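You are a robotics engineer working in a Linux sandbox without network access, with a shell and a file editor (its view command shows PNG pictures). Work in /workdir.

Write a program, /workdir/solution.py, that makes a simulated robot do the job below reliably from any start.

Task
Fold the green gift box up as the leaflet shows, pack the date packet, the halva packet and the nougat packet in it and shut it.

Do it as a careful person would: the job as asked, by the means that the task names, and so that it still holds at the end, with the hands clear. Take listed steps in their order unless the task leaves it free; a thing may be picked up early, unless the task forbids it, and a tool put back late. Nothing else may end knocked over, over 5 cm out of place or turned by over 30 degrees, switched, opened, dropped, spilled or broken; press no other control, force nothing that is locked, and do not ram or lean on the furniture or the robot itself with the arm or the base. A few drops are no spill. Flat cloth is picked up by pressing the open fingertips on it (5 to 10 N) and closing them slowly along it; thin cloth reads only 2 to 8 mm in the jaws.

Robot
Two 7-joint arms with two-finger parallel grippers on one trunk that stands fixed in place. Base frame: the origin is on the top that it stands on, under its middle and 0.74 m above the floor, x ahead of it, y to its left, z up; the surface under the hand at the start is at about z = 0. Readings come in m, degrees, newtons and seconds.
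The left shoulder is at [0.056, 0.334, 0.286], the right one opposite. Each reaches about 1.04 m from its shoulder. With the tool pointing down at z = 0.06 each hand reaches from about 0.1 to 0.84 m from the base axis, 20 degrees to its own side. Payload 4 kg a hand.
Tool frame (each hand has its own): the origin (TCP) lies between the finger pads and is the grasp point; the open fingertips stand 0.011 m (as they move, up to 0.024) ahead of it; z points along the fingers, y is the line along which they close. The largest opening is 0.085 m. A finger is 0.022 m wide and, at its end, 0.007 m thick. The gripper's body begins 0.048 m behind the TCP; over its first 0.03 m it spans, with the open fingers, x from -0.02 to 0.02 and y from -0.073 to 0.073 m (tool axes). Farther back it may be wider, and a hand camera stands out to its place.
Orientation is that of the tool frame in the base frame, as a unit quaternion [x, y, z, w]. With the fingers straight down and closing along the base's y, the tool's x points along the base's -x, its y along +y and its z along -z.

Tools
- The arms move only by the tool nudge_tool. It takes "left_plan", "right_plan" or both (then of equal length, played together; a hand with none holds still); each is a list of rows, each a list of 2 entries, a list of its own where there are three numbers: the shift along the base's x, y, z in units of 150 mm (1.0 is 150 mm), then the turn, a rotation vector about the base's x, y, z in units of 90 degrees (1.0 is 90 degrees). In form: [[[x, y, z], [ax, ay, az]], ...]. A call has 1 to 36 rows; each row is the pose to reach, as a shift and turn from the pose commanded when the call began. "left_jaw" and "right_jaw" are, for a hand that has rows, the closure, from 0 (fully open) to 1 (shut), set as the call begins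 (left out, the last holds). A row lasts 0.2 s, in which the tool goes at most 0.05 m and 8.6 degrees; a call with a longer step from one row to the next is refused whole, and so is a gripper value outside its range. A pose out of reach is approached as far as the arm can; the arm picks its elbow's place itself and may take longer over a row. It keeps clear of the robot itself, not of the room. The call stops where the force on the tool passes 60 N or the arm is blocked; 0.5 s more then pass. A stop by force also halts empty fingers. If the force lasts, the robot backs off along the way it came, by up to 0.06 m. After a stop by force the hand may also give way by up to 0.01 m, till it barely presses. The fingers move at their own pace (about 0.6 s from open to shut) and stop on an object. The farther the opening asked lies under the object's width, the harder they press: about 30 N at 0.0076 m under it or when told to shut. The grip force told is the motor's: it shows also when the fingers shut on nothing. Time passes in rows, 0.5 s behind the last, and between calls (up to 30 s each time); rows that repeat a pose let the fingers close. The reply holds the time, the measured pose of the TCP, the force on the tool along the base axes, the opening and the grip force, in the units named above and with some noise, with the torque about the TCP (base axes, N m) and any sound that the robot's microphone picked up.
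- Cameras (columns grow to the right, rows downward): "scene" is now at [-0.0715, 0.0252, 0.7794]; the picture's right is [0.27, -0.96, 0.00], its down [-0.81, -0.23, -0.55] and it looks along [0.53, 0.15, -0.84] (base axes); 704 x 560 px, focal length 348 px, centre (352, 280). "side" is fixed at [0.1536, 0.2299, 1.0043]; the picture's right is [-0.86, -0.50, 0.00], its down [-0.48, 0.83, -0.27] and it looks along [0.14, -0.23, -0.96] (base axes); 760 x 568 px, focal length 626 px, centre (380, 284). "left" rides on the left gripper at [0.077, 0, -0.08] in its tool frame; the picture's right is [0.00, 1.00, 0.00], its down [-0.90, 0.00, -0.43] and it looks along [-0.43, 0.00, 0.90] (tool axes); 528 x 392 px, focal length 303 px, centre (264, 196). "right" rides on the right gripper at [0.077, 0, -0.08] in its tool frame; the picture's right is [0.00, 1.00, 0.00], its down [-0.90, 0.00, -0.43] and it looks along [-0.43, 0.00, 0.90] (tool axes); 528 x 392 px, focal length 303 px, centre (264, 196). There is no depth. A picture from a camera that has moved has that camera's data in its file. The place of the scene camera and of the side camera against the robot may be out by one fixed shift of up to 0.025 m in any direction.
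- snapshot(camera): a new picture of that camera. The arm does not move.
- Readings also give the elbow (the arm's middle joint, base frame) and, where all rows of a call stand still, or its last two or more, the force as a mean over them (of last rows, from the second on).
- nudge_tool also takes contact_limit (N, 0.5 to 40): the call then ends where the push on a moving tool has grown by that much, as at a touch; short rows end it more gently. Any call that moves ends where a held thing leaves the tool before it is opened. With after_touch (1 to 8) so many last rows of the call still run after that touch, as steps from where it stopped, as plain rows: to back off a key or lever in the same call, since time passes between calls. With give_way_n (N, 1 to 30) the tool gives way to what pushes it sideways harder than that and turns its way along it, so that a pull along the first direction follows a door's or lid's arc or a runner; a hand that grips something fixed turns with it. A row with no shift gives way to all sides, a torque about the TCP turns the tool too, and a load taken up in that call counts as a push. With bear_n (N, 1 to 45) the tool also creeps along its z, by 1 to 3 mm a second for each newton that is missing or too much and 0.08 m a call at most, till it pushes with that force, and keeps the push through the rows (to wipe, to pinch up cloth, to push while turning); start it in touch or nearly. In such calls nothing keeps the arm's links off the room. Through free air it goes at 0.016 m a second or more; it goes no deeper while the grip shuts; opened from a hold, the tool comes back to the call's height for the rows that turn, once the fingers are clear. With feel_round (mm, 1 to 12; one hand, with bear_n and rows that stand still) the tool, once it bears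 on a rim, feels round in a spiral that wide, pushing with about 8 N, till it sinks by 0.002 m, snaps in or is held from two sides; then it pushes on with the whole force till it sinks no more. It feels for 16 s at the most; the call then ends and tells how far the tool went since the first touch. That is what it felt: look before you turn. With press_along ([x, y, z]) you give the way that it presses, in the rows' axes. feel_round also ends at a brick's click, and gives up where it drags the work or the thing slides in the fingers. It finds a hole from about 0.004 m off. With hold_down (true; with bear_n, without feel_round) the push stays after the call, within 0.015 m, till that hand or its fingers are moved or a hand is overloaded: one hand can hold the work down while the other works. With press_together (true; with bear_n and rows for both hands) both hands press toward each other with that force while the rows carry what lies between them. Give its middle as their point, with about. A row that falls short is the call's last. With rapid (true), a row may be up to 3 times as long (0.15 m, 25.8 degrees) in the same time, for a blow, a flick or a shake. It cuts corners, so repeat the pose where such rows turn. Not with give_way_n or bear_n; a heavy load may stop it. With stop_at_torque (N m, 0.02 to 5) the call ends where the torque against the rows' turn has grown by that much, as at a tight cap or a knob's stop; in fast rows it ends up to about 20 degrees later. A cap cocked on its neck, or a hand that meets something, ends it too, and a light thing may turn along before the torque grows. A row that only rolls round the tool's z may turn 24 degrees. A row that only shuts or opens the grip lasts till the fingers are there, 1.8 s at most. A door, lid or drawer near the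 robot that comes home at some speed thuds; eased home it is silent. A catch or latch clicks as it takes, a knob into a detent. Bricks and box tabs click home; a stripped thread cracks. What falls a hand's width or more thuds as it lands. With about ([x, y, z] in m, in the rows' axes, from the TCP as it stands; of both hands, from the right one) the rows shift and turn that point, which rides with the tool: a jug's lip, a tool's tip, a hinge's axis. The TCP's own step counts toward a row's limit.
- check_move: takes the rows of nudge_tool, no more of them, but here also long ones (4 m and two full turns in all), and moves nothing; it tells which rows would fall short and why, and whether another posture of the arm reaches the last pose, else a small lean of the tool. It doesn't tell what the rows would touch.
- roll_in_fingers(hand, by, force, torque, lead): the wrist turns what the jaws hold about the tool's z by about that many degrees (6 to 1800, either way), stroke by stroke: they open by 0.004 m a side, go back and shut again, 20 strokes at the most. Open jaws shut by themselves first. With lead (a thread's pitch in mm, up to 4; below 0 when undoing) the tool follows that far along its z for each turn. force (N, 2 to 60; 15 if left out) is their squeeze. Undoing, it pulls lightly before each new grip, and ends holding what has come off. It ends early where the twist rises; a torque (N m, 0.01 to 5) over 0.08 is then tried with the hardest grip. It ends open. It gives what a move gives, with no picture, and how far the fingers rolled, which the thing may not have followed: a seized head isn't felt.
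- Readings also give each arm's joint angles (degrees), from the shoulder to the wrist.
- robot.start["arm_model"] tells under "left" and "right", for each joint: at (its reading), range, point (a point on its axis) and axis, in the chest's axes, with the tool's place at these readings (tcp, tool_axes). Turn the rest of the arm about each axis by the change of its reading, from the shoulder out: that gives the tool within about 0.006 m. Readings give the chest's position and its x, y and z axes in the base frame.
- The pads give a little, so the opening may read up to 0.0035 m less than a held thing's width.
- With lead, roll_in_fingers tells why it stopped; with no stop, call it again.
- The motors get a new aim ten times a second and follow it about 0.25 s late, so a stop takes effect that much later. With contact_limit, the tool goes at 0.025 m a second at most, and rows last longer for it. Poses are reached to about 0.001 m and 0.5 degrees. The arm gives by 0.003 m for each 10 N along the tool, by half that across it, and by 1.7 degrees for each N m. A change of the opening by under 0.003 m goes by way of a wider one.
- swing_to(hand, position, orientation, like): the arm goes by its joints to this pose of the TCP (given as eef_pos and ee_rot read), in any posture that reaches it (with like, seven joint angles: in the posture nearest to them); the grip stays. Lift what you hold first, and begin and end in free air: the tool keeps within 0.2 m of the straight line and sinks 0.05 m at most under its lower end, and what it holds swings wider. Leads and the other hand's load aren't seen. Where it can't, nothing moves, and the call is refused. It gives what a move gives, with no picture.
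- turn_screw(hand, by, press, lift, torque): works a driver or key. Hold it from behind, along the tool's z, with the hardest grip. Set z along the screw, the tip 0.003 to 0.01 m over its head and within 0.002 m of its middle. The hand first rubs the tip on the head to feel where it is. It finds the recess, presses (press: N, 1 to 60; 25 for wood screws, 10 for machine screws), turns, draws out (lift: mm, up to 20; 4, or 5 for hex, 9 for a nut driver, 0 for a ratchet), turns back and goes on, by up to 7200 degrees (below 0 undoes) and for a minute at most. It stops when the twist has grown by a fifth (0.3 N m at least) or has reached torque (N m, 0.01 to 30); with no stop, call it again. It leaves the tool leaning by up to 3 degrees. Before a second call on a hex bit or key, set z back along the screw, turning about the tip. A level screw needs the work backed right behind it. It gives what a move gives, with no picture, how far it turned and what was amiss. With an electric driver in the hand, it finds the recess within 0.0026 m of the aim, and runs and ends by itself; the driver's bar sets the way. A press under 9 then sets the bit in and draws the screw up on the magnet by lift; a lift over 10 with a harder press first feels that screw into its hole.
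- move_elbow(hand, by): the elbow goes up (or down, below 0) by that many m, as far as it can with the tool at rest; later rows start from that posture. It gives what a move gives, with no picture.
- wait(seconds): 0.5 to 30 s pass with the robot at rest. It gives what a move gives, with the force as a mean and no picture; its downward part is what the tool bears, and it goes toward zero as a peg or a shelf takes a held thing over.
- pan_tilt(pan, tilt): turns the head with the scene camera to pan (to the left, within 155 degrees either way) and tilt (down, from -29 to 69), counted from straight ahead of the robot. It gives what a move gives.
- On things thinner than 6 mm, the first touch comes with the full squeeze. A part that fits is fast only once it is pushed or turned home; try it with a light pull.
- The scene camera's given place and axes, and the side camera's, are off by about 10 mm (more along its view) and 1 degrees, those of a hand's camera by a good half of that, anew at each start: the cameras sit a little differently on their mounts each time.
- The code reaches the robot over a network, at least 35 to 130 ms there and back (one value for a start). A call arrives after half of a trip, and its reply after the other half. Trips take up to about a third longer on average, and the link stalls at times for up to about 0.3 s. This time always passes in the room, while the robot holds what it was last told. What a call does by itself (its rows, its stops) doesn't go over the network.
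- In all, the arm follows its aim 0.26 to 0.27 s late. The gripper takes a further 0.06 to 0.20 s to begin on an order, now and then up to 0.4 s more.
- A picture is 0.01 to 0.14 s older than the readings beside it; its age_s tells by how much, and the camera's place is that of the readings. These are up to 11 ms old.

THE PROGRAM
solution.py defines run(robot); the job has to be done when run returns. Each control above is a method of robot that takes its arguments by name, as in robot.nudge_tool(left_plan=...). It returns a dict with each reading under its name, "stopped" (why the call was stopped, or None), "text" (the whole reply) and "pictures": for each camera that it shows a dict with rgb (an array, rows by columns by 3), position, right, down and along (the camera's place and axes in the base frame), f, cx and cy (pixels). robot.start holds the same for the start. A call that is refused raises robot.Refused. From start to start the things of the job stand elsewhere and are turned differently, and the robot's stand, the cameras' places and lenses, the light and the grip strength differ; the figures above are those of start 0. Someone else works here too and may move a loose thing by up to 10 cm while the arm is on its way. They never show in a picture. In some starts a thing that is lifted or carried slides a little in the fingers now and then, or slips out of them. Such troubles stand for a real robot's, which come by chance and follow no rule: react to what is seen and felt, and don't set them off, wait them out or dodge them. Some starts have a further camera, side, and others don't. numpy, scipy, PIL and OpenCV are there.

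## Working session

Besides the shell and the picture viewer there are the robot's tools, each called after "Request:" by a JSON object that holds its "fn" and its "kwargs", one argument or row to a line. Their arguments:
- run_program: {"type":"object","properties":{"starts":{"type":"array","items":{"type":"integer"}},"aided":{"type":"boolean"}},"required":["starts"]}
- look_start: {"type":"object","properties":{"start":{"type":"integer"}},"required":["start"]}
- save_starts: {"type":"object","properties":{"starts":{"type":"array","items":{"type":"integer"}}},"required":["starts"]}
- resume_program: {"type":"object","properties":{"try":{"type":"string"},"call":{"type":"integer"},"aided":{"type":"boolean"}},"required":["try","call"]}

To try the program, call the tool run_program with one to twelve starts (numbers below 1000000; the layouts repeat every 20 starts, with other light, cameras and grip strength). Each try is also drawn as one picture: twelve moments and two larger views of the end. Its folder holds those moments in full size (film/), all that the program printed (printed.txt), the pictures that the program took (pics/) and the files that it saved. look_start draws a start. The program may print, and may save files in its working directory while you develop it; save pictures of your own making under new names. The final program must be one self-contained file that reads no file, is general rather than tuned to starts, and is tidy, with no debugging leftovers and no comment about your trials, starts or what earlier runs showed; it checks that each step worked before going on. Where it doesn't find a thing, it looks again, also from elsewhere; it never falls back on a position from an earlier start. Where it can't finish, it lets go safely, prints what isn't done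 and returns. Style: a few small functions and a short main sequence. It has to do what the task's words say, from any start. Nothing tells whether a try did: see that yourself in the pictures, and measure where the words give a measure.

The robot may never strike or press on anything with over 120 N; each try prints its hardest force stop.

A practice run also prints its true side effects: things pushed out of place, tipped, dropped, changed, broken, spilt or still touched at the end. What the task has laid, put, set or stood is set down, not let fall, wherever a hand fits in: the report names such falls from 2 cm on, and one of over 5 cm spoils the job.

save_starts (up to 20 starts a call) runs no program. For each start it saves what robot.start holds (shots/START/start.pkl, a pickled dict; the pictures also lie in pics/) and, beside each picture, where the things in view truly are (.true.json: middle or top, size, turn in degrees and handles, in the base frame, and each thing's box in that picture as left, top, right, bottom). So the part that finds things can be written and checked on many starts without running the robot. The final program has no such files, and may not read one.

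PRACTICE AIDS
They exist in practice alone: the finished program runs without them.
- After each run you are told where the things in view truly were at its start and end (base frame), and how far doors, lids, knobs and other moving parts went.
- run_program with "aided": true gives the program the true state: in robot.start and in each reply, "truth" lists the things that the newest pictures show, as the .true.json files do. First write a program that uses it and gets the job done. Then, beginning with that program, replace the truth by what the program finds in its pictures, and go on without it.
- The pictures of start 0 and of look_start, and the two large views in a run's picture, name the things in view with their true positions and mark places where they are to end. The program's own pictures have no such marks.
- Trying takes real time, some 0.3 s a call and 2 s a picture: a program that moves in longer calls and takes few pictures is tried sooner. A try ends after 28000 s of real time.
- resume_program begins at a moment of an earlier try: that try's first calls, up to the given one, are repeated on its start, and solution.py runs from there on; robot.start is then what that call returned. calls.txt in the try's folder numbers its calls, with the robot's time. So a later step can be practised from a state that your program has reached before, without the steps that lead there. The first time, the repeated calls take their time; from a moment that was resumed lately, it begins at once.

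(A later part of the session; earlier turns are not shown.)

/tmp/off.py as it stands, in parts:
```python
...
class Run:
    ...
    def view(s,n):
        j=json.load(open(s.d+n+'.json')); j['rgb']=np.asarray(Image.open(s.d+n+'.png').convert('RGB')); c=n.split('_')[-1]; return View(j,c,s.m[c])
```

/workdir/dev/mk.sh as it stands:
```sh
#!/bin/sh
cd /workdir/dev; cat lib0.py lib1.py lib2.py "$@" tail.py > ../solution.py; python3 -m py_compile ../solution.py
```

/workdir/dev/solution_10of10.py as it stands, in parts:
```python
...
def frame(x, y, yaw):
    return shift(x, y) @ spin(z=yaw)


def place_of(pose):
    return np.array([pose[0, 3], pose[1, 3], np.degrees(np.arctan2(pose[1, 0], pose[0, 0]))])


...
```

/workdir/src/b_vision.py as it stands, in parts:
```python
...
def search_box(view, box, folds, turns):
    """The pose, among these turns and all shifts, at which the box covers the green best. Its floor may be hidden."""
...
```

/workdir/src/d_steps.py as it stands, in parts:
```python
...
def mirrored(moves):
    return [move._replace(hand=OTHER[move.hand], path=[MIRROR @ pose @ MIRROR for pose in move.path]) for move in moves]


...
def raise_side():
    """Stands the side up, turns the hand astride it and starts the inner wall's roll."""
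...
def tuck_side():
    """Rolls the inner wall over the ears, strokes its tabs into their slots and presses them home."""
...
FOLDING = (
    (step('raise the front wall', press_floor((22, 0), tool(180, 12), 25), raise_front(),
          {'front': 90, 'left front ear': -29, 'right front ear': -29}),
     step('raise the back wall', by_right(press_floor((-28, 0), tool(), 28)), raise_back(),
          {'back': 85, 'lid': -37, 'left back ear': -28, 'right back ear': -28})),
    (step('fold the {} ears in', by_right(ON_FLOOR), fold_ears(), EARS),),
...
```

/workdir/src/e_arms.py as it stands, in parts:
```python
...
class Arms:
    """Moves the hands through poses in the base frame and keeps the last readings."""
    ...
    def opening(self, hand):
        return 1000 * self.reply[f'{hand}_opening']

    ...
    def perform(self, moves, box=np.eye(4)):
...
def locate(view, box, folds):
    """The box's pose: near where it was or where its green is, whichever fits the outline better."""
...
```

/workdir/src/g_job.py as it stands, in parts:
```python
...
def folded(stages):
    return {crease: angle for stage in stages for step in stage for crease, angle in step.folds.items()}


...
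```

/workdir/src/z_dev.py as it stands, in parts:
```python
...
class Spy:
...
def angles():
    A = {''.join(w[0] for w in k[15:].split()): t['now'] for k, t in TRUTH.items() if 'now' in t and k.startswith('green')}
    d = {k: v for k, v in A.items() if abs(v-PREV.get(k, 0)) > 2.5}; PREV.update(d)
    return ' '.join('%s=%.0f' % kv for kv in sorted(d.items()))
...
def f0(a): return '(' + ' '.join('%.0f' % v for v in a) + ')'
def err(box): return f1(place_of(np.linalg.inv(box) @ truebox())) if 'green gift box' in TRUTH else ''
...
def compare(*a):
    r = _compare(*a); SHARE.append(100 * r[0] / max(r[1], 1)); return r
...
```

```bash
cd /workdir; cat src/d_steps.py; cat src/x8.py
```

```text
# ---------------------------------------------------------------- the hand's ways, in the box frame

SHUT = 4
HIGH = 245


class Move(NamedTuple):
    """One hand's way through poses in the frame of the box or packet."""
    hand: str
    path: list
    opening: float = None
    step: float = 45          # the longest step of a row
    wait: float = 0           # seconds to stay at the end
    push: float = 0           # the force with which the hand goes on holding down
    limit: float = None       # the force of a touch that ends the move
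    lifts_edge: bool = False  # the hand's camera must then see the card's edge on the fingers


def mirrored(moves):
    return [move._replace(hand=OTHER[move.hand], path=[MIRROR @ pose @ MIRROR for pose in move.path]) for move in moves]


def tool(yaw=0, lean_x=0, lean_y=0):
    """The hand pointing down, turned by yaw, with its body leaning toward x and y."""
    return spin(-lean_y, lean_x) @ spin(z=yaw) @ spin(y=180)


def finger_length(opening):
    """How far the fingertips stand ahead of the TCP."""
    return np.sqrt(57.5 ** 2 - (opening / 2 - 5.5) ** 2) - 33.1


def at(point, attitude, opening=0, x=0, y=0):
    """The pose that has the spot (x, y) at the level of the fingertips on the point."""
    return shift(*point) @ attitude @ shift(-x, -y, -finger_length(opening))


def over(pose):
    return shift(z=max(0, HIGH - pose[2, 3])) @ pose


def press_floor(point, attitude, force):
    pose = at((*point, 5), attitude)
    return [Move('left', [over(pose), shift(z=25) @ pose], SHUT), Move('left', [pose], push=force)], [Move('left', [over(pose)])]


def pinch_wall(x):
    pose = at((x, 94.5, 32), tool())
    clear = shift(z=90) @ pose
    grip = [Move('left', [over(clear), clear, pose], 30), Move('left', [pose] * 4, 2), Move('left', [shift(z=-1) @ pose])]
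    return grip, [Move('left', [pose] * 2, 26), Move('left', [over(clear)])]


def press_rim():
    """Two fingertips bear on the outer edge of the side's top, clear of the lid and its wing."""
    pose = at((0, 92.5, 64), tool(270, 0, 22), 50, x=-11)
    clear = pose @ shift(z=-25)
    return [Move('left', [over(clear), clear], 50), Move('left', [pose], push=12)], [Move('left', [clear, over(clear)])]


class Crease:
    """Poses for two fingertips side by side at a flat panel's crease. Here x points from the panel across the crease."""

    def __init__(self, origin, length, opening, yaw):
        self.origin, self.length, self.opening, self.yaw = origin, length, opening, yaw

    def tips(self, first, second=None, lean=0):
        """The fingertips' leading edges at these (x, z)."""
        first, second = np.array(first), np.array(first if second is None else second)
        twist, tilt = np.degrees(np.arcsin((first - second) / (self.opening + 7)))
        x, z = (first + second) / 2
        attitude = spin(z=-twist) @ spin(x=tilt) @ tool(self.yaw, -lean)
        return self.origin @ at((x, 0, z), attitude, self.opening, x=-11 * cos(self.yaw))

    @staticmethod
    def face(angle, radius, gap=1.5):
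        """A point on the underside of the panel when it is raised by that angle."""
        return -radius * cos(angle) - gap * sin(angle), 1.5 + radius * sin(angle) - gap * cos(angle)

    def get_under(self, hand, press, rise, aside=0):
        """One fingertip rubs the edge upward and the other slips under it. Then they change parts."""
        near, far, inside, low = -self.length - 5, -self.length - 14, press - self.length, -0.5
        start = self.tips((near, 8), (far, 8))
        yield Move(hand, [shift(y=aside) @ over(start), shift(z=70) @ start, start], self.opening)
        rub = [((inside, rise), (near, low)), ((inside, rise), (inside, low)),
               ((near + 2, rise), (inside + 1, low)), ((near + 2, low), (inside + 1, low))]
        pairs = [((near, low), (far, low)), ((inside, low), (near, low)), *rub, *(pair[::-1] for pair in rub)]
        yield Move(hand, [self.tips(*pair) for pair in pairs] + [self.tips((inside, low))], step=8, lifts_edge=self.yaw > 0)

    def carry(self, angle, up, press, lean):
        """The panel's edge rests on the fingers' flanks, that far up from their tips."""
        x = -self.length * cos(angle) + up * sin(lean) + press * cos(lean)
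        return self.tips((x, self.length * sin(angle) - up * cos(lean) + press * sin(lean) / 2), lean=lean)

    def overfold(self, hand, angle, lean, last_lean):
        """Holds the wall far over, so that it springs back to upright."""
        yield Move(hand, [self.tips(self.face(a, 45), lean=lean) for a in (110, 130, 150, angle)], step=15, wait=10)
        back = zip((150, 130, 110, 90, 70), np.interp((0, 0, 1, 2, 4), (0, 4), (lean, last_lean)))
        yield Move(hand, [self.tips(self.face(a, 45), lean=b) for a, b in back], step=30)

    def stride(self, angle, start, end, lean):
        """The fingertips step down the panel one after the other."""
        old, new = ([self.face(angle, radius, gap) for gap in (1.5, 11.5)] for radius in (start, end))
        pairs = (old[0], old[1]), (old[0], new[1]), (old[0], new[0]), (old[1], new[0]), (new[1], new[0]), (new[0], new[0])
        return [self.tips(*pair, lean) for pair in pairs]


def raise_front():
    crease = Crease(frame(-59, 0, 0), 57.5, 85, 0)
    yield from crease.get_under('right', 6, 6, -130)
    rising = ((12, 6, 7, 4), (18, 6, 7, 8), (25, 6, 6, 12), (35, 6, 5, 15), (45, 10, 4, 15), (55, 14, 3, 15))
    upright = [crease.tips(crease.face(angle, 45), lean=20) for angle in (75, 92)]
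    yield Move('right', [crease.carry(*stage) for stage in rising] + upright, step=8)
    yield from crease.overfold('right', 161, 20, 22)
    yield Move('right', [crease.tips((-35, 80)), shift(y=-130) @ over(crease.tips((-35, 80)))])


def raise_back():
    """Lifts wall and lid by the far edge. The hand then turns its camera away from the lid and goes down to the wall."""
    origin = frame(59, 0, 180)
    crease = Crease(origin, 223.5, 85, 180)
    yield from crease.get_under('left', 5, 11)
    rising = ((7, 14, 5, 5), (12, 14, 4.5, 10), (18, 14, 4.5, 15), (25, 14, 4, 17), (35, 15, 3.5, 18), (45, 20, 3, 18),
              (55, 28, 2, 18), (68, 36, 1, 18))
    yield Move('left', [crease.carry(*stage) for stage in rising], step=20)
    x, z = crease.face(75, 180)
    yield Move('left', [Crease(origin, 0, 0, 180).tips((x, z), lean=20)], SHUT)
    turning = [origin @ at((x - 10, 0, z + 3), tool(yaw, -20)) for yaw in (240, 300, 360)]
    crease, upright = Crease(origin, 0, 85, 0), crease.face(88, 175)
    yield Move('left', turning + [Crease(origin, 0, 0, 0).tips(upright, lean=25)])
    yield Move('left', [crease.tips(upright, lean=25)] * 3, 85)
    down = crease.stride(88, 175, 155, 25) + [crease.tips(crease.face(90, 76), lean=25)] + crease.stride(90, 76, 45, 25)
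    yield Move('left', down, step=25)
    yield from crease.overfold('left', 175, 25, 45)
    away = at((240, 0, 130), tool(180, 20))
    yield Move('left', [at((139, 0, 40), tool(180, 45)), away, over(away)])


def fold_ears():
    """The shut fingers sweep each ear far into the box and let it spring back to square."""
    def behind(end, angle, z, lean_x=0, lean_y=0, radius=40):
        yaw = 0.9 * lean_y
        gap = 1.5 + 11 * abs(cos(angle - end * yaw)) + 7 * abs(sin(angle - end * yaw))
        point = end * (59 - radius * sin(angle) + gap * cos(angle)), 95 + radius * cos(angle) + gap * sin(angle), z
        return at(point, tool(yaw, lean_x, lean_y))

    start = at((-108, 122, 14), tool(0, -4))
    yield Move('left', [over(start), start], SHUT)
    sweep = ((0, 14, -4), (25, 18, -5), (50, 24, -5), (75, 31, -3), (95, 35, 0), (115, 30, 4), (135, 24, 8), (156, 18, 8))
    yield Move('left', [behind(-1, *stage) for stage in sweep], step=20, wait=3)
    back = ((135, 16, 8, 3), (115, 14, 8, 10), (95, 13, 8, 15), (65, 13, 8, 15), (55, 90, 8, 15))
    yield Move('left', [behind(-1, *stage) for stage in back], step=30)
    yield Move('left', [at(point, tool(38, 5, 42)) for point in ((20, 185, 80), (112, 175, 50), (112, 132, 24))])
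    sweep = ((-25, 22, 5, 42, 47), (0, 20, 5, 42, 46), (25, 20, 4, 38, 44), (50, 23, 0, 30, 42), (75, 30, -3, 18),
             (95, 35, -5, 8), (115, 30, -8, 3), (135, 24, -8), (160, 18, -8))
    yield Move('left', [behind(1, *stage) for stage in sweep], step=20, wait=3)
    back = ((135, 16, -6), (115, 14, -6, 6), (95, 13, -6, 15), (70, 13, -6, 22))
    away = at((20, 140, 90), tool(20, -10, 20))
    yield Move('left', [behind(1, *stage) for stage in back] + [away, over(at((10, 150, 90), tool(30, 0, 10)))], step=30)


def square_walls():
    """Two fingertips draw the tops of the ears down and together, which stands the front and back walls upright."""
    attitude = tool(90, 0, 5)
    start = at((0, 93, 70), attitude, 68)
    yield Move('left', [over(start), start], 68)
    for opening, z in ((68, 59), (58, 56.5), (48, 55)):
        yield Move('left', [at((0, 93, z), attitude, opening)] * 2, opening, step=10, wait=15 * (opening == 48))
    yield Move('left', [over(at((0, 93, 55), attitude, 48))])


SIDE_CREASE = Crease(frame(0, 98, -90), 123, 56, 180)


def rolled(angle, radius):
    """A point (x, z) on the inner wall when it is rolled by that angle over the upright outer wall."""
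    return (1 + 7 * sin(angle / 2) + radius * sin(angle) - 1.5 * cos(angle),
            59.5 + 7 * cos(angle / 2) + radius * cos(angle) + 1.5 * sin(angle))


def on_side(point, turn=90):
    """One fingertip pushes the side at the point (x, z). The other has swung round behind it by that turn."""
    x = point[0] - 11 * cos(turn) - 3.5 * sin(turn)
    return SIDE_CREASE.origin @ at((x, 31.5 * cos(turn), point[1]), tool(180 - turn, -15), 56, y=-31.5)


def raise_side():
    """Stands the side up, turns the hand astride it and starts the inner wall's roll."""
    yield from SIDE_CREASE.get_under('left', 5, 8)
    rising = ((8, 5, 4), (14, 5, 8), (22, 5, 12), (35, 4, 15), (50, 3, 15), (65, 2, 15))
    upright = Crease.face(80, 106)
    yield Move('left', [SIDE_CREASE.carry(angle, 10, press, lean) for angle, press, lean in rising] +
               [SIDE_CREASE.tips(upright, lean=15)], step=20)
    yield Move('left', [on_side(upright, turn) for turn in (30, 60, 90)])
    yield Move('left', [on_side(rolled(angle, 42)) for angle in (0, 25, 50, 75, 90, 105)], step=15)


def catch_side():
    """Stands up a side that has sprung back. One fingertip holds it while the other climbs over it and rolls the inner wall."""
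    way = [SIDE_CREASE.tips(point) for point in ((-49, 30), (-25, 40), (-14, 46), (-2, 50))]
    way += [SIDE_CREASE.tips(point, (-2, 50)) for point in ((-2, 73), (15, 73), (35, 70))]
    start = shift(y=15) @ way[0]
    yield Move('left', [over(start), start], SIDE_CREASE.opening)
    yield Move('left', way + [on_side(rolled(angle, 42)) for angle in (90, 105)], step=15)


def tuck_side():
    """Rolls the inner wall over the ears, strokes its tabs into their slots and presses them home."""
    for angle, radius, lean in ((125, 44, 10), (145, 46, 6), (160, 49, 2)):
        x, z = rolled(angle, radius)
        opening = (x + 1.5) / cos(lean)
        yield Move('left', [SIDE_CREASE.origin @ at((x, 0, z), tool(90, -lean), opening, y=-opening / 2)] * 2, opening, step=10)
    strokes = ((21, 88.5, [20] * 2), (15, 91.5, [26] * 3), (8.5, 94.5, [28] * 4 + [1]),
               (16, 94, [8] * 3 + [30]), (6, 94.5, [30] * 4 + [0]), (45, 94, [8] * 3 + [85]))
    for opening, y, heights in strokes:
        yield Move('left', [at((0, y, z), tool()) for z in heights], opening, step=6, limit=40 if opening < 10 else None)
    on_top = at((0, 86.5, 58), tool())
    yield Move('left', [shift(z=27) @ on_top, shift(z=8) @ on_top], SHUT)
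    yield Move('left', [on_top], step=5, push=24)
    yield Move('left', [over(on_top)])


LEFT = np.array([0, 1.0, 0])
HINGE = np.array([64, 0, 59.3])


def lid_axes(elevation):
    """The way from the lid's hinge to its flap, and the way its inner face looks."""
    return np.array([cos(elevation), 0, sin(elevation)]), np.array([-sin(elevation), 0, cos(elevation)])


def jaws(point, body, closing, camera, opening=0, side=0):
    """The hand with its body, its line of closing and its camera in these directions from the point.

    With side 1 or -1, the point is the tip of that finger instead of the middle between the two.
    """
    x = np.cross(closing, body)
    x *= np.sign(x @ camera) / np.linalg.norm(x)
    attitude = np.eye(4)
    attitude[:3, :3] = np.c_[x, np.cross(x, body), -body]
    return at(point, attitude, opening, y=side * np.sign(attitude[:3, 1] @ closing) * opening / 2)


def fold_wing():
    """Rolls the wing over in the jaws, then squeezes it against the lid."""
    def pinched(elevation, angle, opening=0, out=0):
        along, inward = lid_axes(elevation)
        wing = cos(angle) * LEFT + sin(angle) * inward
        body = cos(40) * wing + sin(40) * along
        point = HINGE + 66 * along + 87 * LEFT + 24 * wing + out * body
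        return jaws(point, body, cos(angle) * inward - sin(angle) * LEFT, along, opening)

    def astride(elevation, angle, radius, opening, out=0, side=1):
        along, inward = lid_axes(elevation)
        body = cos(40) * LEFT + sin(40) * along
        point = HINGE + 68 * along + (87 + radius * cos(angle) + 1.5 * sin(angle)) * LEFT + out * body
        point += (radius * sin(angle) - 1.5 * cos(angle) - 7 * (angle < 85)) * inward
        return jaws(point, body, inward, along, opening, side)

    yield Move('left', [at((80, 180, 230), tool(90)), pinched(48, 0, 60, 70), pinched(48, 0, 60)], 60)
    yield Move('left', [pinched(48, 0)] * 4, 0)
    yield Move('left', [pinched(48 - 10 * k, 128 * k) for k in np.linspace(0, 1, 10)] +
               [pinched(38 + 8 * k, 128 - 62 * k) for k in np.linspace(0, 1, 5)])
    yield Move('left', [pinched(46, 66)] * 3 + [pinched(46, 66, 0, 55), pinched(42, 30, 0, 80)], 30)
    yield Move('left', [astride(34, 66, 34, 42, 50), astride(34, 66, 34, 42)], 42)
    sweep = ((46, 66, 34), (54, 70, 35), (60, 78, 38), (60, 90, 38), (60, 105, 38))
    yield Move('left', [astride(*stage, 42) for stage in sweep], step=20)
    for angle in (120, 135, 152):
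        opening = 38 * sin(angle) - 1.5 * cos(angle) - 0.5
        yield Move('left', [astride(60, angle, 38, opening)] * 2, opening, step=10, wait=8 * (angle == 152))
    for opening in (30, 62):
        yield Move('left', [astride(60, 180, 38, opening, 0, -1)] * 2, opening, step=8)
    away = [astride(elevation, 180, 20, 62, out, -1) for elevation, out in ((60, 0), (48, 0), (48, 90))]
    yield Move('left', away + [at((80, 200, 230), tool(90))], step=20)


def fold_flap():
    """Rolls the flap over in the jaws."""
    body, closing = lid_axes(78)

    def pinched(elevation, angle, radius=26):
        flap, inward = lid_axes(elevation + angle)
        return jaws(HINGE + 114.5 * lid_axes(elevation)[0] + radius * flap - 35 * LEFT, flap, inward, LEFT)

    def astride(elevation, gap=0, out=0):
        point = HINGE + 165 * lid_axes(elevation)[0] + (out - 24) * body - gap * closing - 35 * LEFT
        return jaws(point, body, closing, LEFT, 60, -1)

    yield Move('right', [astride(48, 12, 70), astride(48, 12), astride(55), astride(65), astride(74)], 60)
    for opening, gap in ((40, 1.5), (20, 1.5), (0, 0)):
        point = HINGE + 114.5 * lid_axes(74)[0] + 26 * body - gap * closing - 35 * LEFT
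        yield Move('right', [jaws(point, body, closing, LEFT, opening, -1)] * 2, opening, step=5)
    yield Move('right', [pinched(74, 4)] + [pinched(74 - 52 * k, 4 + 111 * k) for k in np.linspace(0, 1, 9)] +
               [pinched(22 + 26 * k, 115 - 63 * k) for k in np.linspace(0, 1, 5)])
    yield Move('right', [pinched(48, 52)] * 3 + [pinched(48, 52, 80)], 40)


def astride_flap(elevation, tilt, opening=37, inset=None):
    """One finger on the lid and one on the flap, which it keeps bent inward."""
    along, inward = lid_axes(elevation)
    inset = inset or opening * sin(tilt) - (opening * cos(tilt) - 2) * cos(117) / sin(117) - 1.5
    return jaws(HINGE + (114.5 - inset) * along - 1.5 * inward - 35 * LEFT, *lid_axes(elevation - tilt), LEFT, opening, -1)


def on_flap(elevation, angle, direction, opening=37, out=0):
    """One fingertip on the flap's outer face, with the hand's body in that direction."""
    (flap, inward), (body, closing) = lid_axes(elevation + angle), lid_axes(direction)
    point = HINGE + 114.5 * lid_axes(elevation)[0] + 35 * flap - 1.5 * inward - 35 * LEFT
    return jaws(point - 7 * (flap @ body > 0.1) * closing + out * body, body, closing, LEFT, opening, 1)


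def swing_lid():
    """Catches the flap from above and brings the lid over the box."""
    yield Move('right', [on_flap(36, 52, 78, out=75), on_flap(36, 52, 78)], 37)
    rising = [on_flap(*stage, 78) for stage in ((48, 52), (60, 57), (72, 64), (78, 75), (78, 90))]
    yield Move('right', rising + [astride_flap(*stage) for stage in ((78, 0), (90, 6), (102, 12), (112, 17), (120, 21))], step=20)


def tuck_lid(start):
    """Steers the flap in behind the front wall, lets go of it and presses the lid down."""
    sweep = [astride_flap(*stage) for stage in ((128, 25), (140, 31), (152, 36)) if stage[0] > start]
    yield Move('right', sweep + [astride_flap(*stage, 37, 35) for stage in ((158, 42), (163, 52), (168, 66))], step=10)
    yield Move('right', [astride_flap(168, 72, 56, 34)] * 2, 56, step=10)
    yield from press_lid()


def press_lid():
    way = [astride_flap(elevation, elevation - 96, 76, 34) for elevation in (168, 176, 183)]
    yield Move('right', way[:1] + way, 76, step=10, wait=3)
    yield Move('right', [way[0], over(way[0])], step=20)


def catch_lid(elevation):
    """Bends the flap of a lid that has sprung back with one fingertip, and takes both between the fingers."""
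    tilt = np.interp(elevation, (112, 152), (17, 36))
    way = [on_flap(elevation, angle, elevation - tilt, 70, out) for angle, out in ((45, 25), (55, 0), (70, 0), (85, 0), (100, 0))]
    yield Move('right', [over(way[0])] + way, 70, step=15)
    yield Move('right', [on_flap(elevation, 108, elevation - tilt, 52)] * 2, 52, step=10)
    yield Move('right', [astride_flap(elevation, tilt)] * 2, 37, step=10)


def towing(folds):
    """How the box is held to move it: by its front wall or, while flat, in the notches between ears and wings."""
    if folds:
        pose = at((-59, -30, 32), tool(-90))
        grip = [Move('right', [over(pose), pose], 26), Move('right', [pose] * 4, 0)]
        return grip, [Move('right', [pose] * 3 + [over(pose)], 26)]
    pose = at((123.5, 124.5, -2), tool(90))
    way = [shift(-40, 80) @ over(pose), shift(z=80) @ pose, shift(z=12) @ pose, pose, shift(-2.2, -6) @ pose]
    return [[move, *mirrored([move])] for move in (Move('left', way, 0), Move('left', way[3::-1]))]


def slide_packet(hand, side):
    """The shut fingers slide the packet that was just set down toward that side."""
    way = ((-14, 85), (-14, 8), (16.5, 8), (11, 8), (9, 85))
    poses = [at((4, side * y, z), tool()) for y, z in way]
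    return [Move(hand, poses[:1] * 4, SHUT), Move(hand, poses[1:2], step=15),
            Move(hand, poses[2:4], step=4), Move(hand, poses[4:])]


def gather_packets(hand):
    """The shut fingertips bear on each outer packet and draw it away from the side, where a wing comes down."""
    for side, top in ((1, 25), (-1, 23)):
        way = ((52, 85), (52, top + 8), (52, top - 2), (39, top - 2), (39, 85))
        poses = [at((4, side * y, z), tool()) for y, z in way]
        yield from (Move(hand, poses[:1] * 3 + poses[1:2], SHUT, 15), Move(hand, poses[2:4], step=3), Move(hand, poses[4:]))


class Step(NamedTuple):
    """A step of the leaflet.

    It has the moves by which one hand holds the box, those that follow, those that follow instead when the card
    has sprung back, the creases' angles after it and the number of tabs that click.
    """
    name: str
    hold: list
    work: list
    again: list
    folds: dict
    clicks: int = 0


def step(name, holding, work, folds, side='left', again=None, clicks=0):
    """Steps are written for the left of the box; those on the right are their mirror images."""
    work = list(work)
    parts = [holding[0], work + holding[1], (again or work) + holding[1]]
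    folds = {crease.format(side): angle for crease, angle in folds.items()}
    return Step(name.format(side), *(parts if side == 'left' else map(mirrored, parts)), folds, clicks)


def side_step(holding, side):
    folds = {'{} outer': 90, '{} top': 90, '{} inner': 90}
    return step('fold the {} side', holding, [*raise_side(), *tuck_side()], folds, side, [*catch_side(), *tuck_side()], 2)


def by_right(holding):
    return [mirrored(moves) for moves in holding]


ON_FLOOR = press_floor((0, 55), tool(265, 5, 12), 20)
EARS = {'{} front ear': 90, '{} back ear': 90}
FOLDING = (
    (step('raise the front wall', press_floor((22, 0), tool(180, 12), 25), raise_front(),
          {'front': 90, 'left front ear': -29, 'right front ear': -29}),
     step('raise the back wall', by_right(press_floor((-28, 0), tool(), 28)), raise_back(),
          {'back': 85, 'lid': -37, 'left back ear': -28, 'right back ear': -28})),
    (step('fold the {} ears in', by_right(ON_FLOOR), fold_ears(), EARS),),
    (step('fold the {} ears in', by_right(ON_FLOOR), [*fold_ears(), *square_walls()], EARS, 'right'),
     side_step(by_right(ON_FLOOR), 'right')),
    (side_step(by_right(pinch_wall(0)), 'left'),),
    (step('fold the {} wing', by_right(pinch_wall(0)), fold_wing(), {'{} wing': 92}),),
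    (step('fold the {} wing', by_right(pinch_wall(0)), fold_wing(), {'{} wing': 92}, 'right'),
     step('fold the flap', pinch_wall(-35), fold_flap(), {'flap': 53})))
PACKING = tuple(Step('pack', [], slide_packet(hand, sign), [], {}) for hand, sign in SIGN.items())
SHUTTING = (step('shut the lid', press_rim(), [*swing_lid(), *tuck_lid(120)], {}),)
LID_SHAPES = [{'lid': lid, 'flap': flap}
              for lid, flap in ((95, 90), (85, 90), (74, 90), (60, 55), (46, 55), (30, 55), (5, 55), (-37, 53))]

def run(robot):
    robot = Spy(robot); arms = Arms(robot); robot.snapshot(camera='side'); box = truebox() @ shift(1)
    for k, move in enumerate(raise_back()):
        arms.perform([move], box); f = arms.reply['left_ft_force']
        if k: robot.snapshot(camera='left'); robot.snapshot(camera='side'); print(k, err(box), angles(), f0(f))
```

```bash
cd /workdir; python3 - <<'E'
from PIL import Image, ImageDraw
import numpy as np
from scipy import ndimage
ns=['094','128','139','162','173','199','204','234','265']
W=420;o=Image.new('RGB',(W*3,W*3))
for k,n in enumerate(ns):
    im=Image.open(f'runs/096_start231/pics/{n}_scene.png').convert('RGB')
    a=np.asarray(im).astype(float)
    g=(a[...,1]-a[...,0]>0.08*(a[...,1]+a[...,0]))&(a[...,1]>1.05*a[...,2]); g[:200]=False
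    l,m=ndimage.label(ndimage.binary_opening(g,iterations=2)); s=ndimage.sum(g,l,range(1,m+1)); y,x=ndimage.center_of_mass(l==np.argmax(s)+1)
    im=im.crop((int(x)-110,int(y)-100,int(x)+110,int(y)+120)).resize((W,W),Image.LANCZOS); ImageDraw.Draw(im).text((4,4),n,fill=(255,0,0)); o.paste(im,(W*(k%3),W*(k//3)))
o.save('v/a.png')
E
```

```text
(no output)
```

View /workdir/v/a.png

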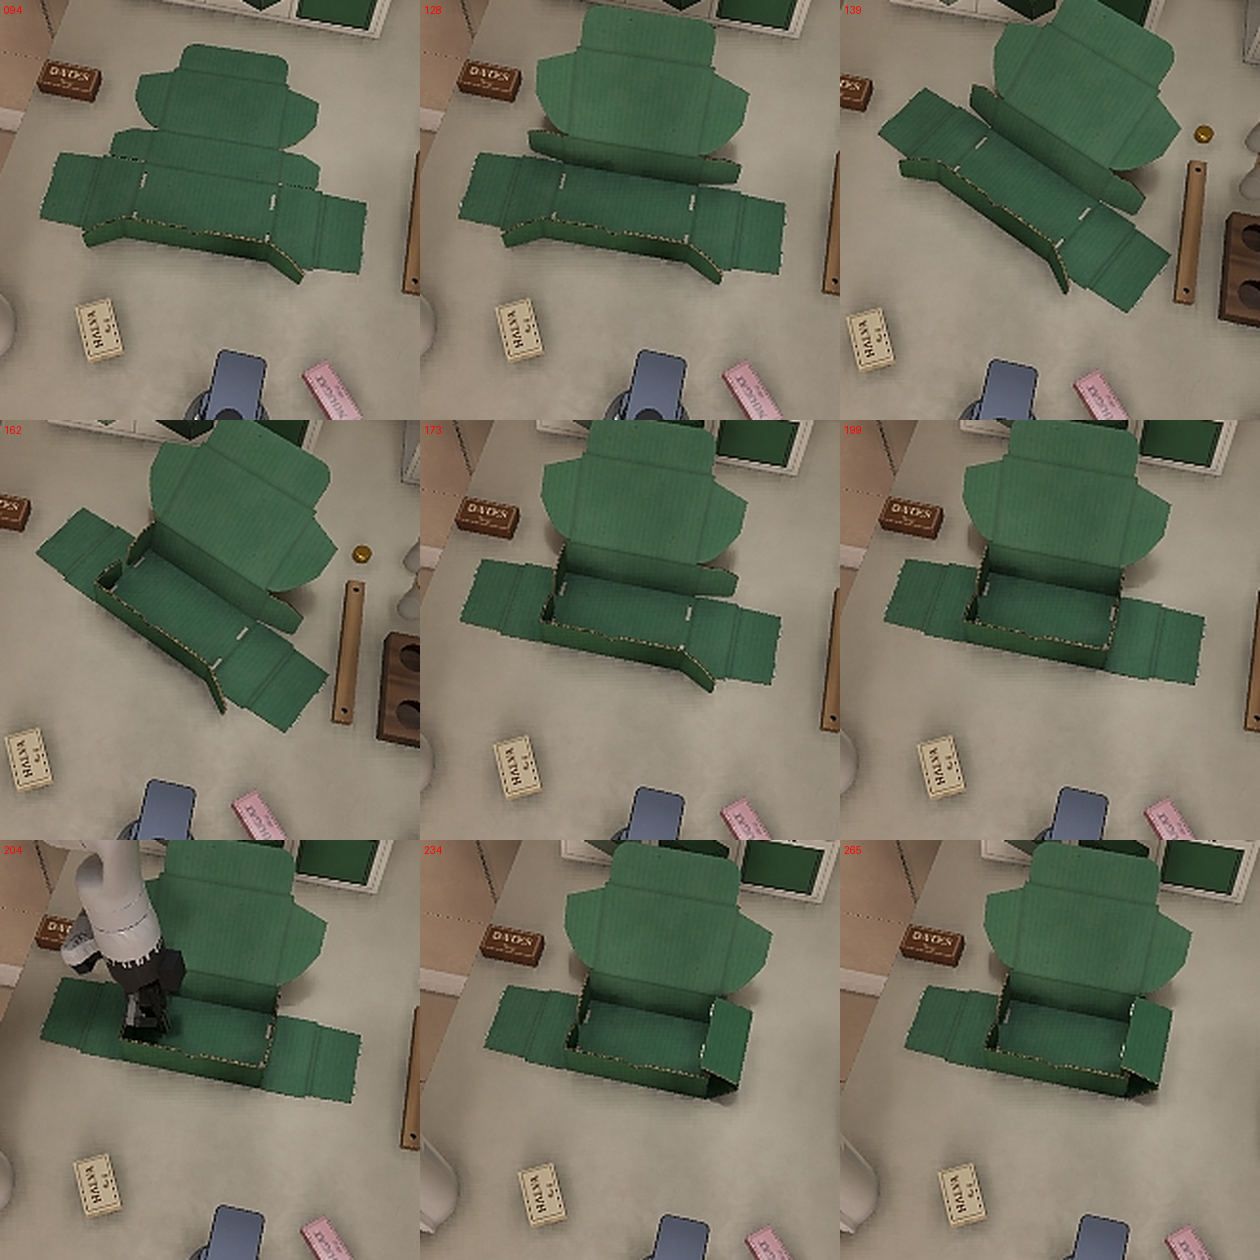

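```bash
cd /workdir; cat src/mk.sh; cat src/z_dev.py; cat src/e_arms.py; cat /tmp/off.py
```

```text
#!/bin/sh
cd /workdir/src; cat [a-h]_*.py "$@" > ../solution.py; python3 -m py_compile ../solution.py


import pickle
TRUTH = {}
PREV = {}
LOG = []
SHARE = []
class Spy:
    def __init__(s, robot):
        s._r = robot; s.start = robot.start; s.Refused = robot.Refused; s.n = 0; s.t = 0; s.note(robot.start)
    def note(s, r):
        for t in r.get('truth') or []: TRUTH[t['name']] = t
        s.t = r.get('time', s.t); s.last = r
    def __getattr__(s, k):
        f = getattr(s._r, k)
        def g(**a):
            r = f(**a); s.n += 1
            if isinstance(r, dict):
                s.note(r)
                LOG.append('%d %s t=%s %s | %s' % (s.n, k, r.get('time'), {q: v for q, v in a.items() if 'plan' not in q}, r['text'].replace('\n', '; ')))
            return r
        return g
def truebox():
    t = TRUTH['green gift box']; return frame(t['centre'][0]*1000, t['centre'][1]*1000, t['yaw']+90)
def truepacket(name):
    t = TRUTH[name + ' packet']; return shift(z=t['centre'][2]*1000) @ frame(t['centre'][0]*1000, t['centre'][1]*1000, t['yaw'])
def angles():
    A = {''.join(w[0] for w in k[15:].split()): t['now'] for k, t in TRUTH.items() if 'now' in t and k.startswith('green')}
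    d = {k: v for k, v in A.items() if abs(v-PREV.get(k, 0)) > 2.5}; PREV.update(d)
    return ' '.join('%s=%.0f' % kv for kv in sorted(d.items()))
def f1(a): return '(' + ' '.join('%.1f' % v for v in a) + ')'
def f0(a): return '(' + ' '.join('%.0f' % v for v in a) + ')'
def err(box): return f1(place_of(np.linalg.inv(box) @ truebox())) if 'green gift box' in TRUTH else ''
def keep(name, thing): pickle.dump(thing, open(name+'.pkl', 'wb'))
def note(*a):
    LOG.append('#### ' + ' '.join(map(str, a))); open('log.txt', 'w').write('\n'.join(LOG))
_compare = compare
def compare(*a):
    r = _compare(*a); SHARE.append(100 * r[0] / max(r[1], 1)); return r
def report(job, name):
    r = job.arms.robot; extra = ''
    if name.startswith('pack') and TRUTH:
        job.eyes.view(); extra = ' '.join(p.name[0] + f0(place_of(np.linalg.inv(truebox()) @ truepacket(p.name))) for p in PACKETS if p.name not in job.packets)
    line = '%d t%.0f %s: %s e%s %s %s c%d %s' % (r.n, r.t, name.replace('fold the ', ''), f0(place_of(job.box)), err(job.box), angles(), f0(SHARE), job.arms.clicks, extra)
    SHARE.clear(); note(line)
    if name.startswith("shut") or name.endswith(("left side", "flap", "nougat")): print(line)
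    keep('state_%03d' % r.n, {k: v for k, v in job.__dict__.items() if k in ('box', 'folds', 'shape', 'centres', 'things', 'table', 'other_green', 'set_aside')} | dict(mounts=job.eyes.mounts, packets={k: p.pose for k, p in job.packets.items()}))
def traced(name):
    f = getattr(Job, name)
    def g(job, *a):
        n = job.arms.robot.n; r = f(job, *a)
        if name in ('survey', 'fold', 'pack', 'shut'):
            report(job, a[0].name if name == 'fold' else ' '.join((name, *a))); return r
        if name == 'move_box': line = 'tow %s' % f0(place_of(a[0]))
        if name == 'move_packet': line = 'aside %s %s' % (a[0], f0(place_of(job.packets[a[0]].pose)))
        if name == 'search': line = 'search %s %s' % (a[0].name, f0(place_of(r.pose)))
        if name == 'grip': line = 'grip %s %s' % (a[1].name, a[0].hand)
        if name == 'recover': line = 'recovered'
        if name == 'attempt': line = 'attempt'
        if name in ('search', 'move_packet'): print('  %d %s' % (n, line))
        note(line); return r
    setattr(Job, name, g)
for _n in ('move_box', 'move_packet', 'search', 'grip', 'recover', 'survey', 'fold', 'pack', 'shut', 'attempt'): traced(_n)
_run = run
def run(robot):
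    try: _run(Spy(robot))
    finally: note('end')


# ---------------------------------------------------------------- moving

SHOULDER = {hand: np.array([58, 334 * sign, 286]) for hand, sign in SIGN.items()}
HOME = {'left': at((350, 520, 226), tool(135)), 'right': at((330, -250, 226), tool(-135))}
POSTURE = {'left': [-40, 10, -10, 110, 0, 60, 77], 'right': [10, 5, -10, 118, 0, 55, 28]}


def in_rows(start, goals, step):
    """Divides the hands' ways into rows that are short enough."""
    rows = []
    for goal in goals:
        lengths = np.linalg.norm([difference(a, b) for a, b in zip(start, goal)], axis=2)
        count = max(1, int(np.ceil(np.max(lengths / (step, min(8, step / 2))))))
        rows += [[between(a, b, k / count) for a, b in zip(start, goal)] for k in range(1, count + 1)]
        start = goal
    return rows


class Arms:
    """Moves the hands through poses in the base frame and keeps the last readings."""

    def __init__(self, robot):
        self.robot, self.reply, self.clicks = robot, robot.start, 0
        self.aims = {hand: self.pose(hand) for hand in SIGN}

    def pose(self, hand):
        pose = shift(*np.multiply(self.reply[f'{hand}_eef_pos'], 1000))
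        pose[:3, :3] = Rotation.from_quat(self.reply[f'{hand}_ee_rot']).as_matrix()
        return pose

    def opening(self, hand):
        return 1000 * self.reply[f'{hand}_opening']

    def plan(self, hand, poses):
        return [np.divide(difference(self.aims[hand], pose), [[150], [90]]).tolist() for pose in poses]

    def can_go(self, hand, poses):
        return 'every row is in reach' in self.robot.check_move(**{f'{hand}_plan': self.plan(hand, poses)})['text']

    def go(self, paths, step=45, opening=None, **options):
        """Returns True if the way ended early at the touch that contact_limit asks for."""
        if opening is not None:
            options.update({f'{hand}_jaw': float(np.clip(1 - opening / 85, 0, 1)) for hand in paths})
        rows = list(zip(*paths.values()))
        while rows:
            rows = in_rows([self.aims[hand] for hand in paths], rows, step)
            done = min(len(rows), 22)
            plans = {f'{hand}_plan': self.plan(hand, poses) for hand, poses in zip(paths, zip(*rows[:done]))}
            self.reply = self.robot.nudge_tool(**plans, **options)
            self.clicks += ' '.join(re.findall('heard:.*', self.reply['text'])).count('click')
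            stop = self.reply['stopped']
            self.aims.update(zip(paths, map(self.pose, paths) if stop or 'bear_n' in options else rows[done - 1]))
            if stop and 'held thing left' in stop:
                done = int(re.search(r'row (\d+)', stop).group(1)) - 1
            elif stop and 'contact_limit' in options:
                return True
            elif stop or re.search('out of reach|would meet', self.reply['text']):
                self.aims.update({hand: self.pose(hand) for hand in paths})
                raise Trouble(stop or 'a hand cannot get where it should')
            rows = rows[done:]
        return False

    def perform(self, moves, box=np.eye(4)):
        for move in moves:
            path = [box @ pose for pose in move.path]
            self.go({move.hand: path}, move.step, move.opening, **{'contact_limit': move.limit} if move.limit else {})
            squeezing = self.reply[f'{move.hand}_gripper_force'] > 12
            if squeezing and move.opening is not None and self.opening(move.hand) > move.opening + 20:
                raise Trouble('something is jammed between the fingers')
            if move.push:
                self.go({move.hand: path[-1:] * 6}, bear_n=move.push, hold_down=True, press_along=[0, 0, -1])
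            if move.wait:
                self.reply = self.robot.wait(seconds=move.wait)

    def go_home(self, turning=True):
        """Lifts the hands, takes them out of the picture and gives the arms their usual posture."""
        ends = {hand: HOME[hand] if turning else shift(*difference(aim, HOME[hand])[0]) @ aim for hand, aim in self.aims.items()}
        self.go({hand: [over(self.aims[hand])] for hand in SIGN})
        with suppress(Trouble):
            self.go({hand: [ends[hand]] for hand in SIGN})
        for hand, pose in HOME.items():
            self.reply = self.robot.swing_to(hand=hand, position=(pose[:3, 3] / 1000).tolist(), like=POSTURE[hand],
                                             orientation=Rotation.from_matrix(pose[:3, :3]).as_quat().tolist())
        self.aims = {hand: self.pose(hand) for hand in SIGN}

    def let_go(self, hands):
        """Opens the hands while it lifts them, one after the other."""
        for hand in hands:
            self.aims[hand] = pose = self.pose(hand)
            with suppress(Trouble):
                self.go({hand: [pose] * 3 + [shift(z=20) @ pose]}, 20, self.opening(hand) + 15)
                self.go({hand: [self.aims[hand]] * 2 + [over(pose)]}, 20, self.opening(hand) + 30)


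class Eyes:
    """Takes pictures, with each camera's mount corrected as far as it is known."""

    def __init__(self, robot):
        self.robot = robot
        self.mounts = {camera: np.zeros(6) for camera in ('scene', 'left', 'right')}

    def view(self, camera='scene'):
        return View(self.robot.snapshot(camera=camera)['pictures'][camera], camera, self.mounts[camera])


def look_around(arms, eyes, hand, point):
    """Pictures of the table from three sides, as near to a point as the hand reaches."""
    views, way = [], np.subtract(point[:2], SHOULDER[hand][:2])
    point = SHOULDER[hand][:2] + way * min(1, 620 / np.linalg.norm(way))
    for yaw in (225, 135, 45):
        arms.go({hand: [at((*point, HIGH), tool(SIGN[hand] * yaw))]}, opening=85)
        views.append(eyes.view(hand))
    arms.go_home()
    return views


def locate(view, box, folds):
    """The box's pose: near where it was or where its green is, whichever fits the outline better."""
    for span, enough in ((30, 120), (180, 60)):
        guesses = box, search_box(view, box, folds, range(-span, span + 1, 2))
        found, count = max((fit_box([view], [guess], folds) for guess in guesses), key=lambda fit: fit[1])
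        if count > enough:
            return found
    raise Trouble('the outline of the box is not in sight')


def compare(view, box, folds, ignored):
    """How many pixels disagree with the box so folded, how many it covers, and where it then lies."""
    with suppress(Trouble):
        box = locate(view, box, folds)
    green, covered = greenness(view.rgb), silhouette(view, box, folds) > 0
    patches = ndimage.label(green > 0)[0]
    card = (green > 0) & np.isin(patches, patches[covered])
    with_print = ndimage.binary_fill_holes(ndimage.binary_closing(card, iterations=3))
    return ndimage.binary_opening(np.where(covered, (green < 0) & ~with_print, card) & ~ignored).sum(), covered.sum(), box


def edge_is_up(view, pose, opening):
    """Whether the card's colour, seen ahead of the fingertips, goes on well up between the fingers."""
    rows = [[(11, y, finger_length(opening) - height) for y in range(-15, 16, 3)] for height in (-8, 9)]
    red, green, _ = view.sample(view.project(apply(pose, rows))).mean(axis=1).T
    ahead, between_fingers = green / red
    return between_fingers > 0.78 * ahead


def apart(first, second):
    """How far two poses are apart, with a degree counted as a millimetre."""
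    return np.linalg.norm(difference(first, second))


def calibrate(arms, eyes):
    """Finds the flat blank, and corrects all cameras by looking at it from several sides."""
    for _ in range(3):
        views = [eyes.view()]
        guess = search_box(views[0], np.eye(4), {}, range(-180, 180, 3))
        for hand, sign in SIGN.items():
            views += look_around(arms, eyes, hand, apply(guess, (90, sign * 70, 0)))
        if apart(locate(views[0], guess, {}), locate(eyes.view(), guess, {})) < 2:
            return fit_box(views, [search_box(view, guess, {}, range(-6, 7, 2)) for view in views], {}, eyes.mounts)[0]
    raise Trouble('the blank does not lie still')
import sys,json,glob,time; sys.path.insert(0,'/workdir')
from solution import *
from PIL import Image
np.set_printoptions(precision=1,suppress=True,linewidth=170)
class Run:
    def __init__(s,r):
        s.d=f'/workdir/runs/{r}/pics/'; s.m={c:np.zeros(6) for c in('scene','left','right')}
        fs=[f.split('/')[-1][:-4] for f in sorted(glob.glob(s.d+'*.png')) if '/000_' not in f]; s.fs=fs
        V=[s.view(f) for f in fs[:7]]; g=search_box(V[0],np.eye(4),{},range(-180,180,3))
        s.box=fit_box(V,[search_box(v,g,{},range(-6,7,2)) for v in V],{},s.m)[0]
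    def view(s,n):
        j=json.load(open(s.d+n+'.json')); j['rgb']=np.asarray(Image.open(s.d+n+'.png').convert('RGB')); c=n.split('_')[-1]; return View(j,c,s.m[c])
```

```bash
cd /workdir; python3 - <<'E'
exec(open('/tmp/off.py').read())
r=Run('096_start231')
folds=folded(FOLDING[:2]); folds.update(FOLDING[2][0].folds)
v=r.view('200_scene')
b=search_box(v,r.box,folds,range(-40,41,2)); b=locate(v,b,folds); print(place_of(b))
print(place_of(locate(r.view('204_scene'),b,folds)))
open('src/x8.py','w').write('''
def run(robot):
    robot = Spy(robot); arms = Arms(robot); robot.snapshot(camera='scene'); box = frame(%f,%f,%f)
    print(err(box), angles(), list(robot.start['pictures']))
    for k, move in enumerate(mirrored([*raise_side(), *tuck_side()])):
        arms.perform([move], box); f = arms.reply['right_ft_force']; o = arms.opening('right'); s = arms.reply['stopped']
        if k>1: robot.snapshot(camera='scene'); robot.snapshot(camera='left'); print(k, err(box), angles(), f0(f), '%%.1f'%%o, s and s[:20], arms.clicks)
'''%tuple(place_of(b)))
E
cd src; ./mk.sh z_dev.py x8.py
```

```text
[330.4 101.4  -0.1]
[330.3 101.4  -0.1]
```

Request:
{"fn": "resume_program", "kwargs": {
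  "try": "096_start231",
  "call": 173,
  "aided": true
}}

```text
start 231: the program ran to its end; ended at 519 s after 51 calls; force stops 0; side effects: gift box is still touched; picture: runs/097_start231/film.png
truly, at the start (base frame, m): green gift box middle [0.312, 0.048, 0.002], turned -87.0 degrees; date packet middle [0.45, 0.331, 0.011], turned -91.0 degrees; green gift box inside top [0.316, 0.048, 0.003], turned -87.0 degrees; halva packet middle [0.443, -0.114, 0.01], turned 66.0 degrees; nougat packet middle [0.071, -0.116, 0.01], turned 41.0 degrees; green gift box left lid wing middle [0.481, 0.166, 0.002], turned to 0.0 degrees (shut 90.0, open 0.0); green gift box left back ear middle [0.392, 0.174, 0.002], turned to 0.0 degrees (shut 90.0, open 0.0); green gift box left inner wall middle [0.301, 0.24, 0.002], turned to 0.0 degrees (shut 90.0, open 0.0); green gift box left wall top middle [0.303, 0.208, 0.002], turned to 0.0 degrees (shut 90.0, open 0.0); box leaflet middle [0.711, 0.099, 0.143], turned -90.0 degrees; green gift box left outer wall middle [0.305, 0.175, 0.002], turned to -0.0 degrees (shut 90.0, open 0.0); green gift box right back ear middle [0.405, -0.068, 0.002], turned to 0.0 degrees (shut 90.0, open 0.0); green gift box right lid wing middle [0.493, -0.051, 0.002], turned to 0.0 degrees (shut 90.0, open 0.0); brass thumb nut middle [0.495, -0.205, 0.007], turned 0.0 degrees; tea glass middle [0.42, -0.28, 0.038], turned 0.0 degrees; green gift box lid middle [0.486, 0.057, 0.002], turned to -0.0 degrees (shut 90.0, open 0.0)
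truly, at the end (base frame, m): green gift box middle [0.33, 0.102, 0.002], turned -91.0 degrees; date packet middle [0.45, 0.331, 0.011], turned -91.0 degrees; green gift box inside top [0.334, 0.102, 0.003], turned -91.0 degrees; halva packet middle [0.089, 0.18, 0.01], turned 29.0 degrees; nougat packet middle [0.071, -0.116, 0.01], turned 41.0 degrees; green gift box left back ear middle [0.366, 0.197, 0.032], turned to 89.2 degrees (shut 90.0, open 0.0); green gift box left front ear middle [0.298, 0.197, 0.029], turned to 89.5 degrees (shut 90.0, open 0.0); green gift box left outer wall middle [0.331, 0.229, 0.002], turned to 0.9 degrees (shut 90.0, open 0.0); green gift box back wall middle [0.392, 0.101, 0.031], turned to 84.3 degrees (shut 90.0, open 0.0); green gift box front wall middle [0.271, 0.103, 0.03], turned to 90.8 degrees (shut 90.0, open 0.0); green gift box left wall top middle [0.331, 0.262, 0.002], turned to -0.0 degrees (shut 90.0, open 0.0); green gift box left inner wall middle [0.332, 0.294, 0.003], turned to -0.0 degrees (shut 90.0, open 0.0); green gift box left lid wing middle [0.434, 0.209, 0.103], turned to 0.0 degrees (shut 90.0, open 0.0); green gift box lid middle [0.433, 0.101, 0.102], turned to -35.7 degrees (shut 90.0, open 0.0); green gift box right inner wall middle [0.329, 0.011, 0.031], turned to 91.5 degrees (shut 90.0, open 0.0); green gift box right wall top middle [0.329, 0.007, 0.06], turned to 87.8 degrees (shut 90.0, open 0.0)
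truly, parts that move: green gift box left lid wing turns from 90 (shut) to 0 (open) degrees: 0 at the start, 0 to 0 on the way, 0 at the end; green gift box left back ear turns from 90 (shut) to 0 (open) degrees: 0 at the start, -30.1 to 155.1 on the way, 89.2 at the end; green gift box left inner wall turns from 90 (shut) to 0 (open) degrees: 0 at the start, 0 to 0 on the way, -0 at the end; green gift box left wall top turns from 90 (shut) to 0 (open) degrees: 0 at the start, 0 to 0 on the way, -0 at the end; green gift box left outer wall turns from 90 (shut) to 0 (open) degrees: -0 at the start, -0 to 0.9 on the way, 0.9 at the end; green gift box right back ear turns from 90 (shut) to 0 (open) degrees: 0 at the start, -30.1 to 155.5 on the way, 90.2 at the end; green gift box right lid wing turns from 90 (shut) to 0 (open) degrees: 0 at the start, 0 to 0 on the way, 0 at the end; green gift box lid turns from 90 (shut) to 0 (open) degrees: -0 at the start, -68.1 to 12.4 on the way, -35.7 at the end
(-0.4 0.6 0.1) bw=82 fw=91 l=-36 lbe=89 lfe=90 rbe=89 rfe=88 ['scene']
2 (-0.4 1.6 0.1) riw=7 row=73 rwt=8 (-0 -1 0) 55.8 None 0
3 (-0.4 1.6 0.1) riw=4 row=78 rwt=5 (0 -1 -1) 55.7 None 0
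4 (-0.4 1.6 0.1) riw=45 row=90 rwt=61 (2 0 3) 56.2 None 0
5 (-0.4 1.6 0.1) rbe=92 rwt=78 (1 0 3) 46.5 None 0
6 (-0.4 1.6 0.1) riw=55 rwt=86 (-0 0 2) 35.6 None 0
7 (-0.4 1.6 0.1) riw=70 (-0 3 1) 28.3 None 0
8 (-0.4 1.6 0.1) riw=76 (-0 1 -1) 22.1 None 0
9 (-0.4 0.6 -0.9) riw=90 rwt=79 (1 4 -4) 16.5 None 0
10 (-0.4 0.6 -0.9) riw=105 rwt=75 (-0 1 4) 9.7 None 0
11 (-0.4 0.6 -0.9)  (-0 0 0) 16.1 None 0
12 (-0.4 0.6 -0.9) riw=97 rwt=83 (0 -1 13) 9.5 None 2
13 (-0.4 0.6 -0.9)  (-1 0 -0) 45.0 None 2
14 (-0.4 0.6 -0.9)  (1 0 0) 3.5 None 2
15 (-0.4 0.6 -0.9) riw=92 rwt=89 (-4 -3 24) 3.5 None 2
16 (-0.4 0.6 -0.9)  (0 -1 -0) 3.5 None 2
```

```bash
cd /workdir; python3 - <<'E'
exec(open('/tmp/off.py').read())
r=Run('096_start231')
folds=folded(FOLDING[:2]); 
b=search_box(r.view('173_scene'),r.box,folds,range(-40,41,2)); b=locate(r.view('173_scene'),b,folds); print(place_of(b))
folds.update(FOLDING[2][0].folds)
b=locate(r.view('199_scene'),b,folds); print(place_of(b))
b=locate(r.view('200_scene'),b,folds); print(place_of(b))
open('src/x8.py','w').write('''
def run(robot):
    robot = Spy(robot); arms = Arms(robot); box = frame(%f,%f,%f)
    angles()
    for k, move in enumerate(mirrored([*raise_side(), *tuck_side()])):
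        arms.perform([move], box); f = arms.reply['right_ft_force']; o = arms.opening('right'); s = arms.reply['stopped']
        if k==1: robot.snapshot(camera='right')
        if k>3: print(k, err(box), angles(), f0(f), '%%.1f'%%o, s and s[:20], arms.clicks)
'''%tuple(place_of(b)))
c=b
ch=[{crease: np.interp(part, (0, 1), (0, angle)) for crease, angle in FOLDING[2][1].folds.items()} for part in (1,.5,0)]
for n in ('234','265','297','328'):
    v=r.view(n+'_scene'); fits=[compare(v,c,{**folds,**x},np.False_) for x in ch]
    print(n,[(w,a,place_of(p)) for w,a,p in fits]); c=min(fits,key=lambda f:f[0])[2]
E
cd src; ./mk.sh z_dev.py x8.py; sed -n 173,202p ../runs/096_start231/calls.txt | tr '\n' ';'
```

```text
[330.3 101.3  -0.1]
[330.4 101.4  -0.1]
[330.4 101.4  -0.1]
234 [(np.int64(2012), np.int64(11946), array([330.1, 101.9,  -0.7])), (np.int64(1578), np.int64(12760), array([330.1, 102.1,  -0.7])), (np.int64(2868), np.int64(13751), array([330.1, 102.1,  -0.7]))]
265 [(np.int64(2010), np.int64(11909), array([330.7, 101.8,  -0.4])), (np.int64(1579), np.int64(12738), array([330.6, 101.9,  -0.4])), (np.int64(2863), np.int64(13731), array([330.6, 101.9,  -0.4]))]
297 [(np.int64(1991), np.int64(11907), array([330.6, 102.1,  -0.4])), (np.int64(1573), np.int64(12742), array([330.6, 102.4,  -0.4])), (np.int64(2845), np.int64(13706), array([330.6, 102.4,  -0.4]))]
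328 [(np.int64(2048), np.int64(11905), array([330.6, 102.1,  -0.3])), (np.int64(1542), np.int64(12739), array([330.6, 102.4,  -0.3])), (np.int64(2845), np.int64(13706), array([330.6, 102.3,  -0.3]))]
173 472.2 s snapshot;174 475.7 s nudge_tool;175 480.7 s nudge_tool;176 482.4 s nudge_tool;177 482.5 s snapshot;178 485.3 s nudge_tool;179 488.4 s nudge_tool;180 491.2 s nudge_tool;181 492.4 s nudge_tool;182 493.7 s nudge_tool;183 495.2 s nudge_tool;184 496.3 s nudge_tool;185 497.7 s nudge_tool;186 499.1 s nudge_tool;187 500.8 s nudge_tool;188 502.5 s nudge_tool;189 504.8 s nudge_tool;190 507.6 s nudge_tool;191 511.6 s nudge_tool;192 512.7 s nudge_tool;193 513.7 s nudge_tool;194 515.6 s nudge_tool;195 517.0 s nudge_tool;196 518.6 s nudge_tool;197 519.5 s nudge_tool;198 524.3 s nudge_tool;199 525.2 s swing_to;200 526.7 s swing_to;201 526.8 s snapshot;202 527.7 s snapshot;
```

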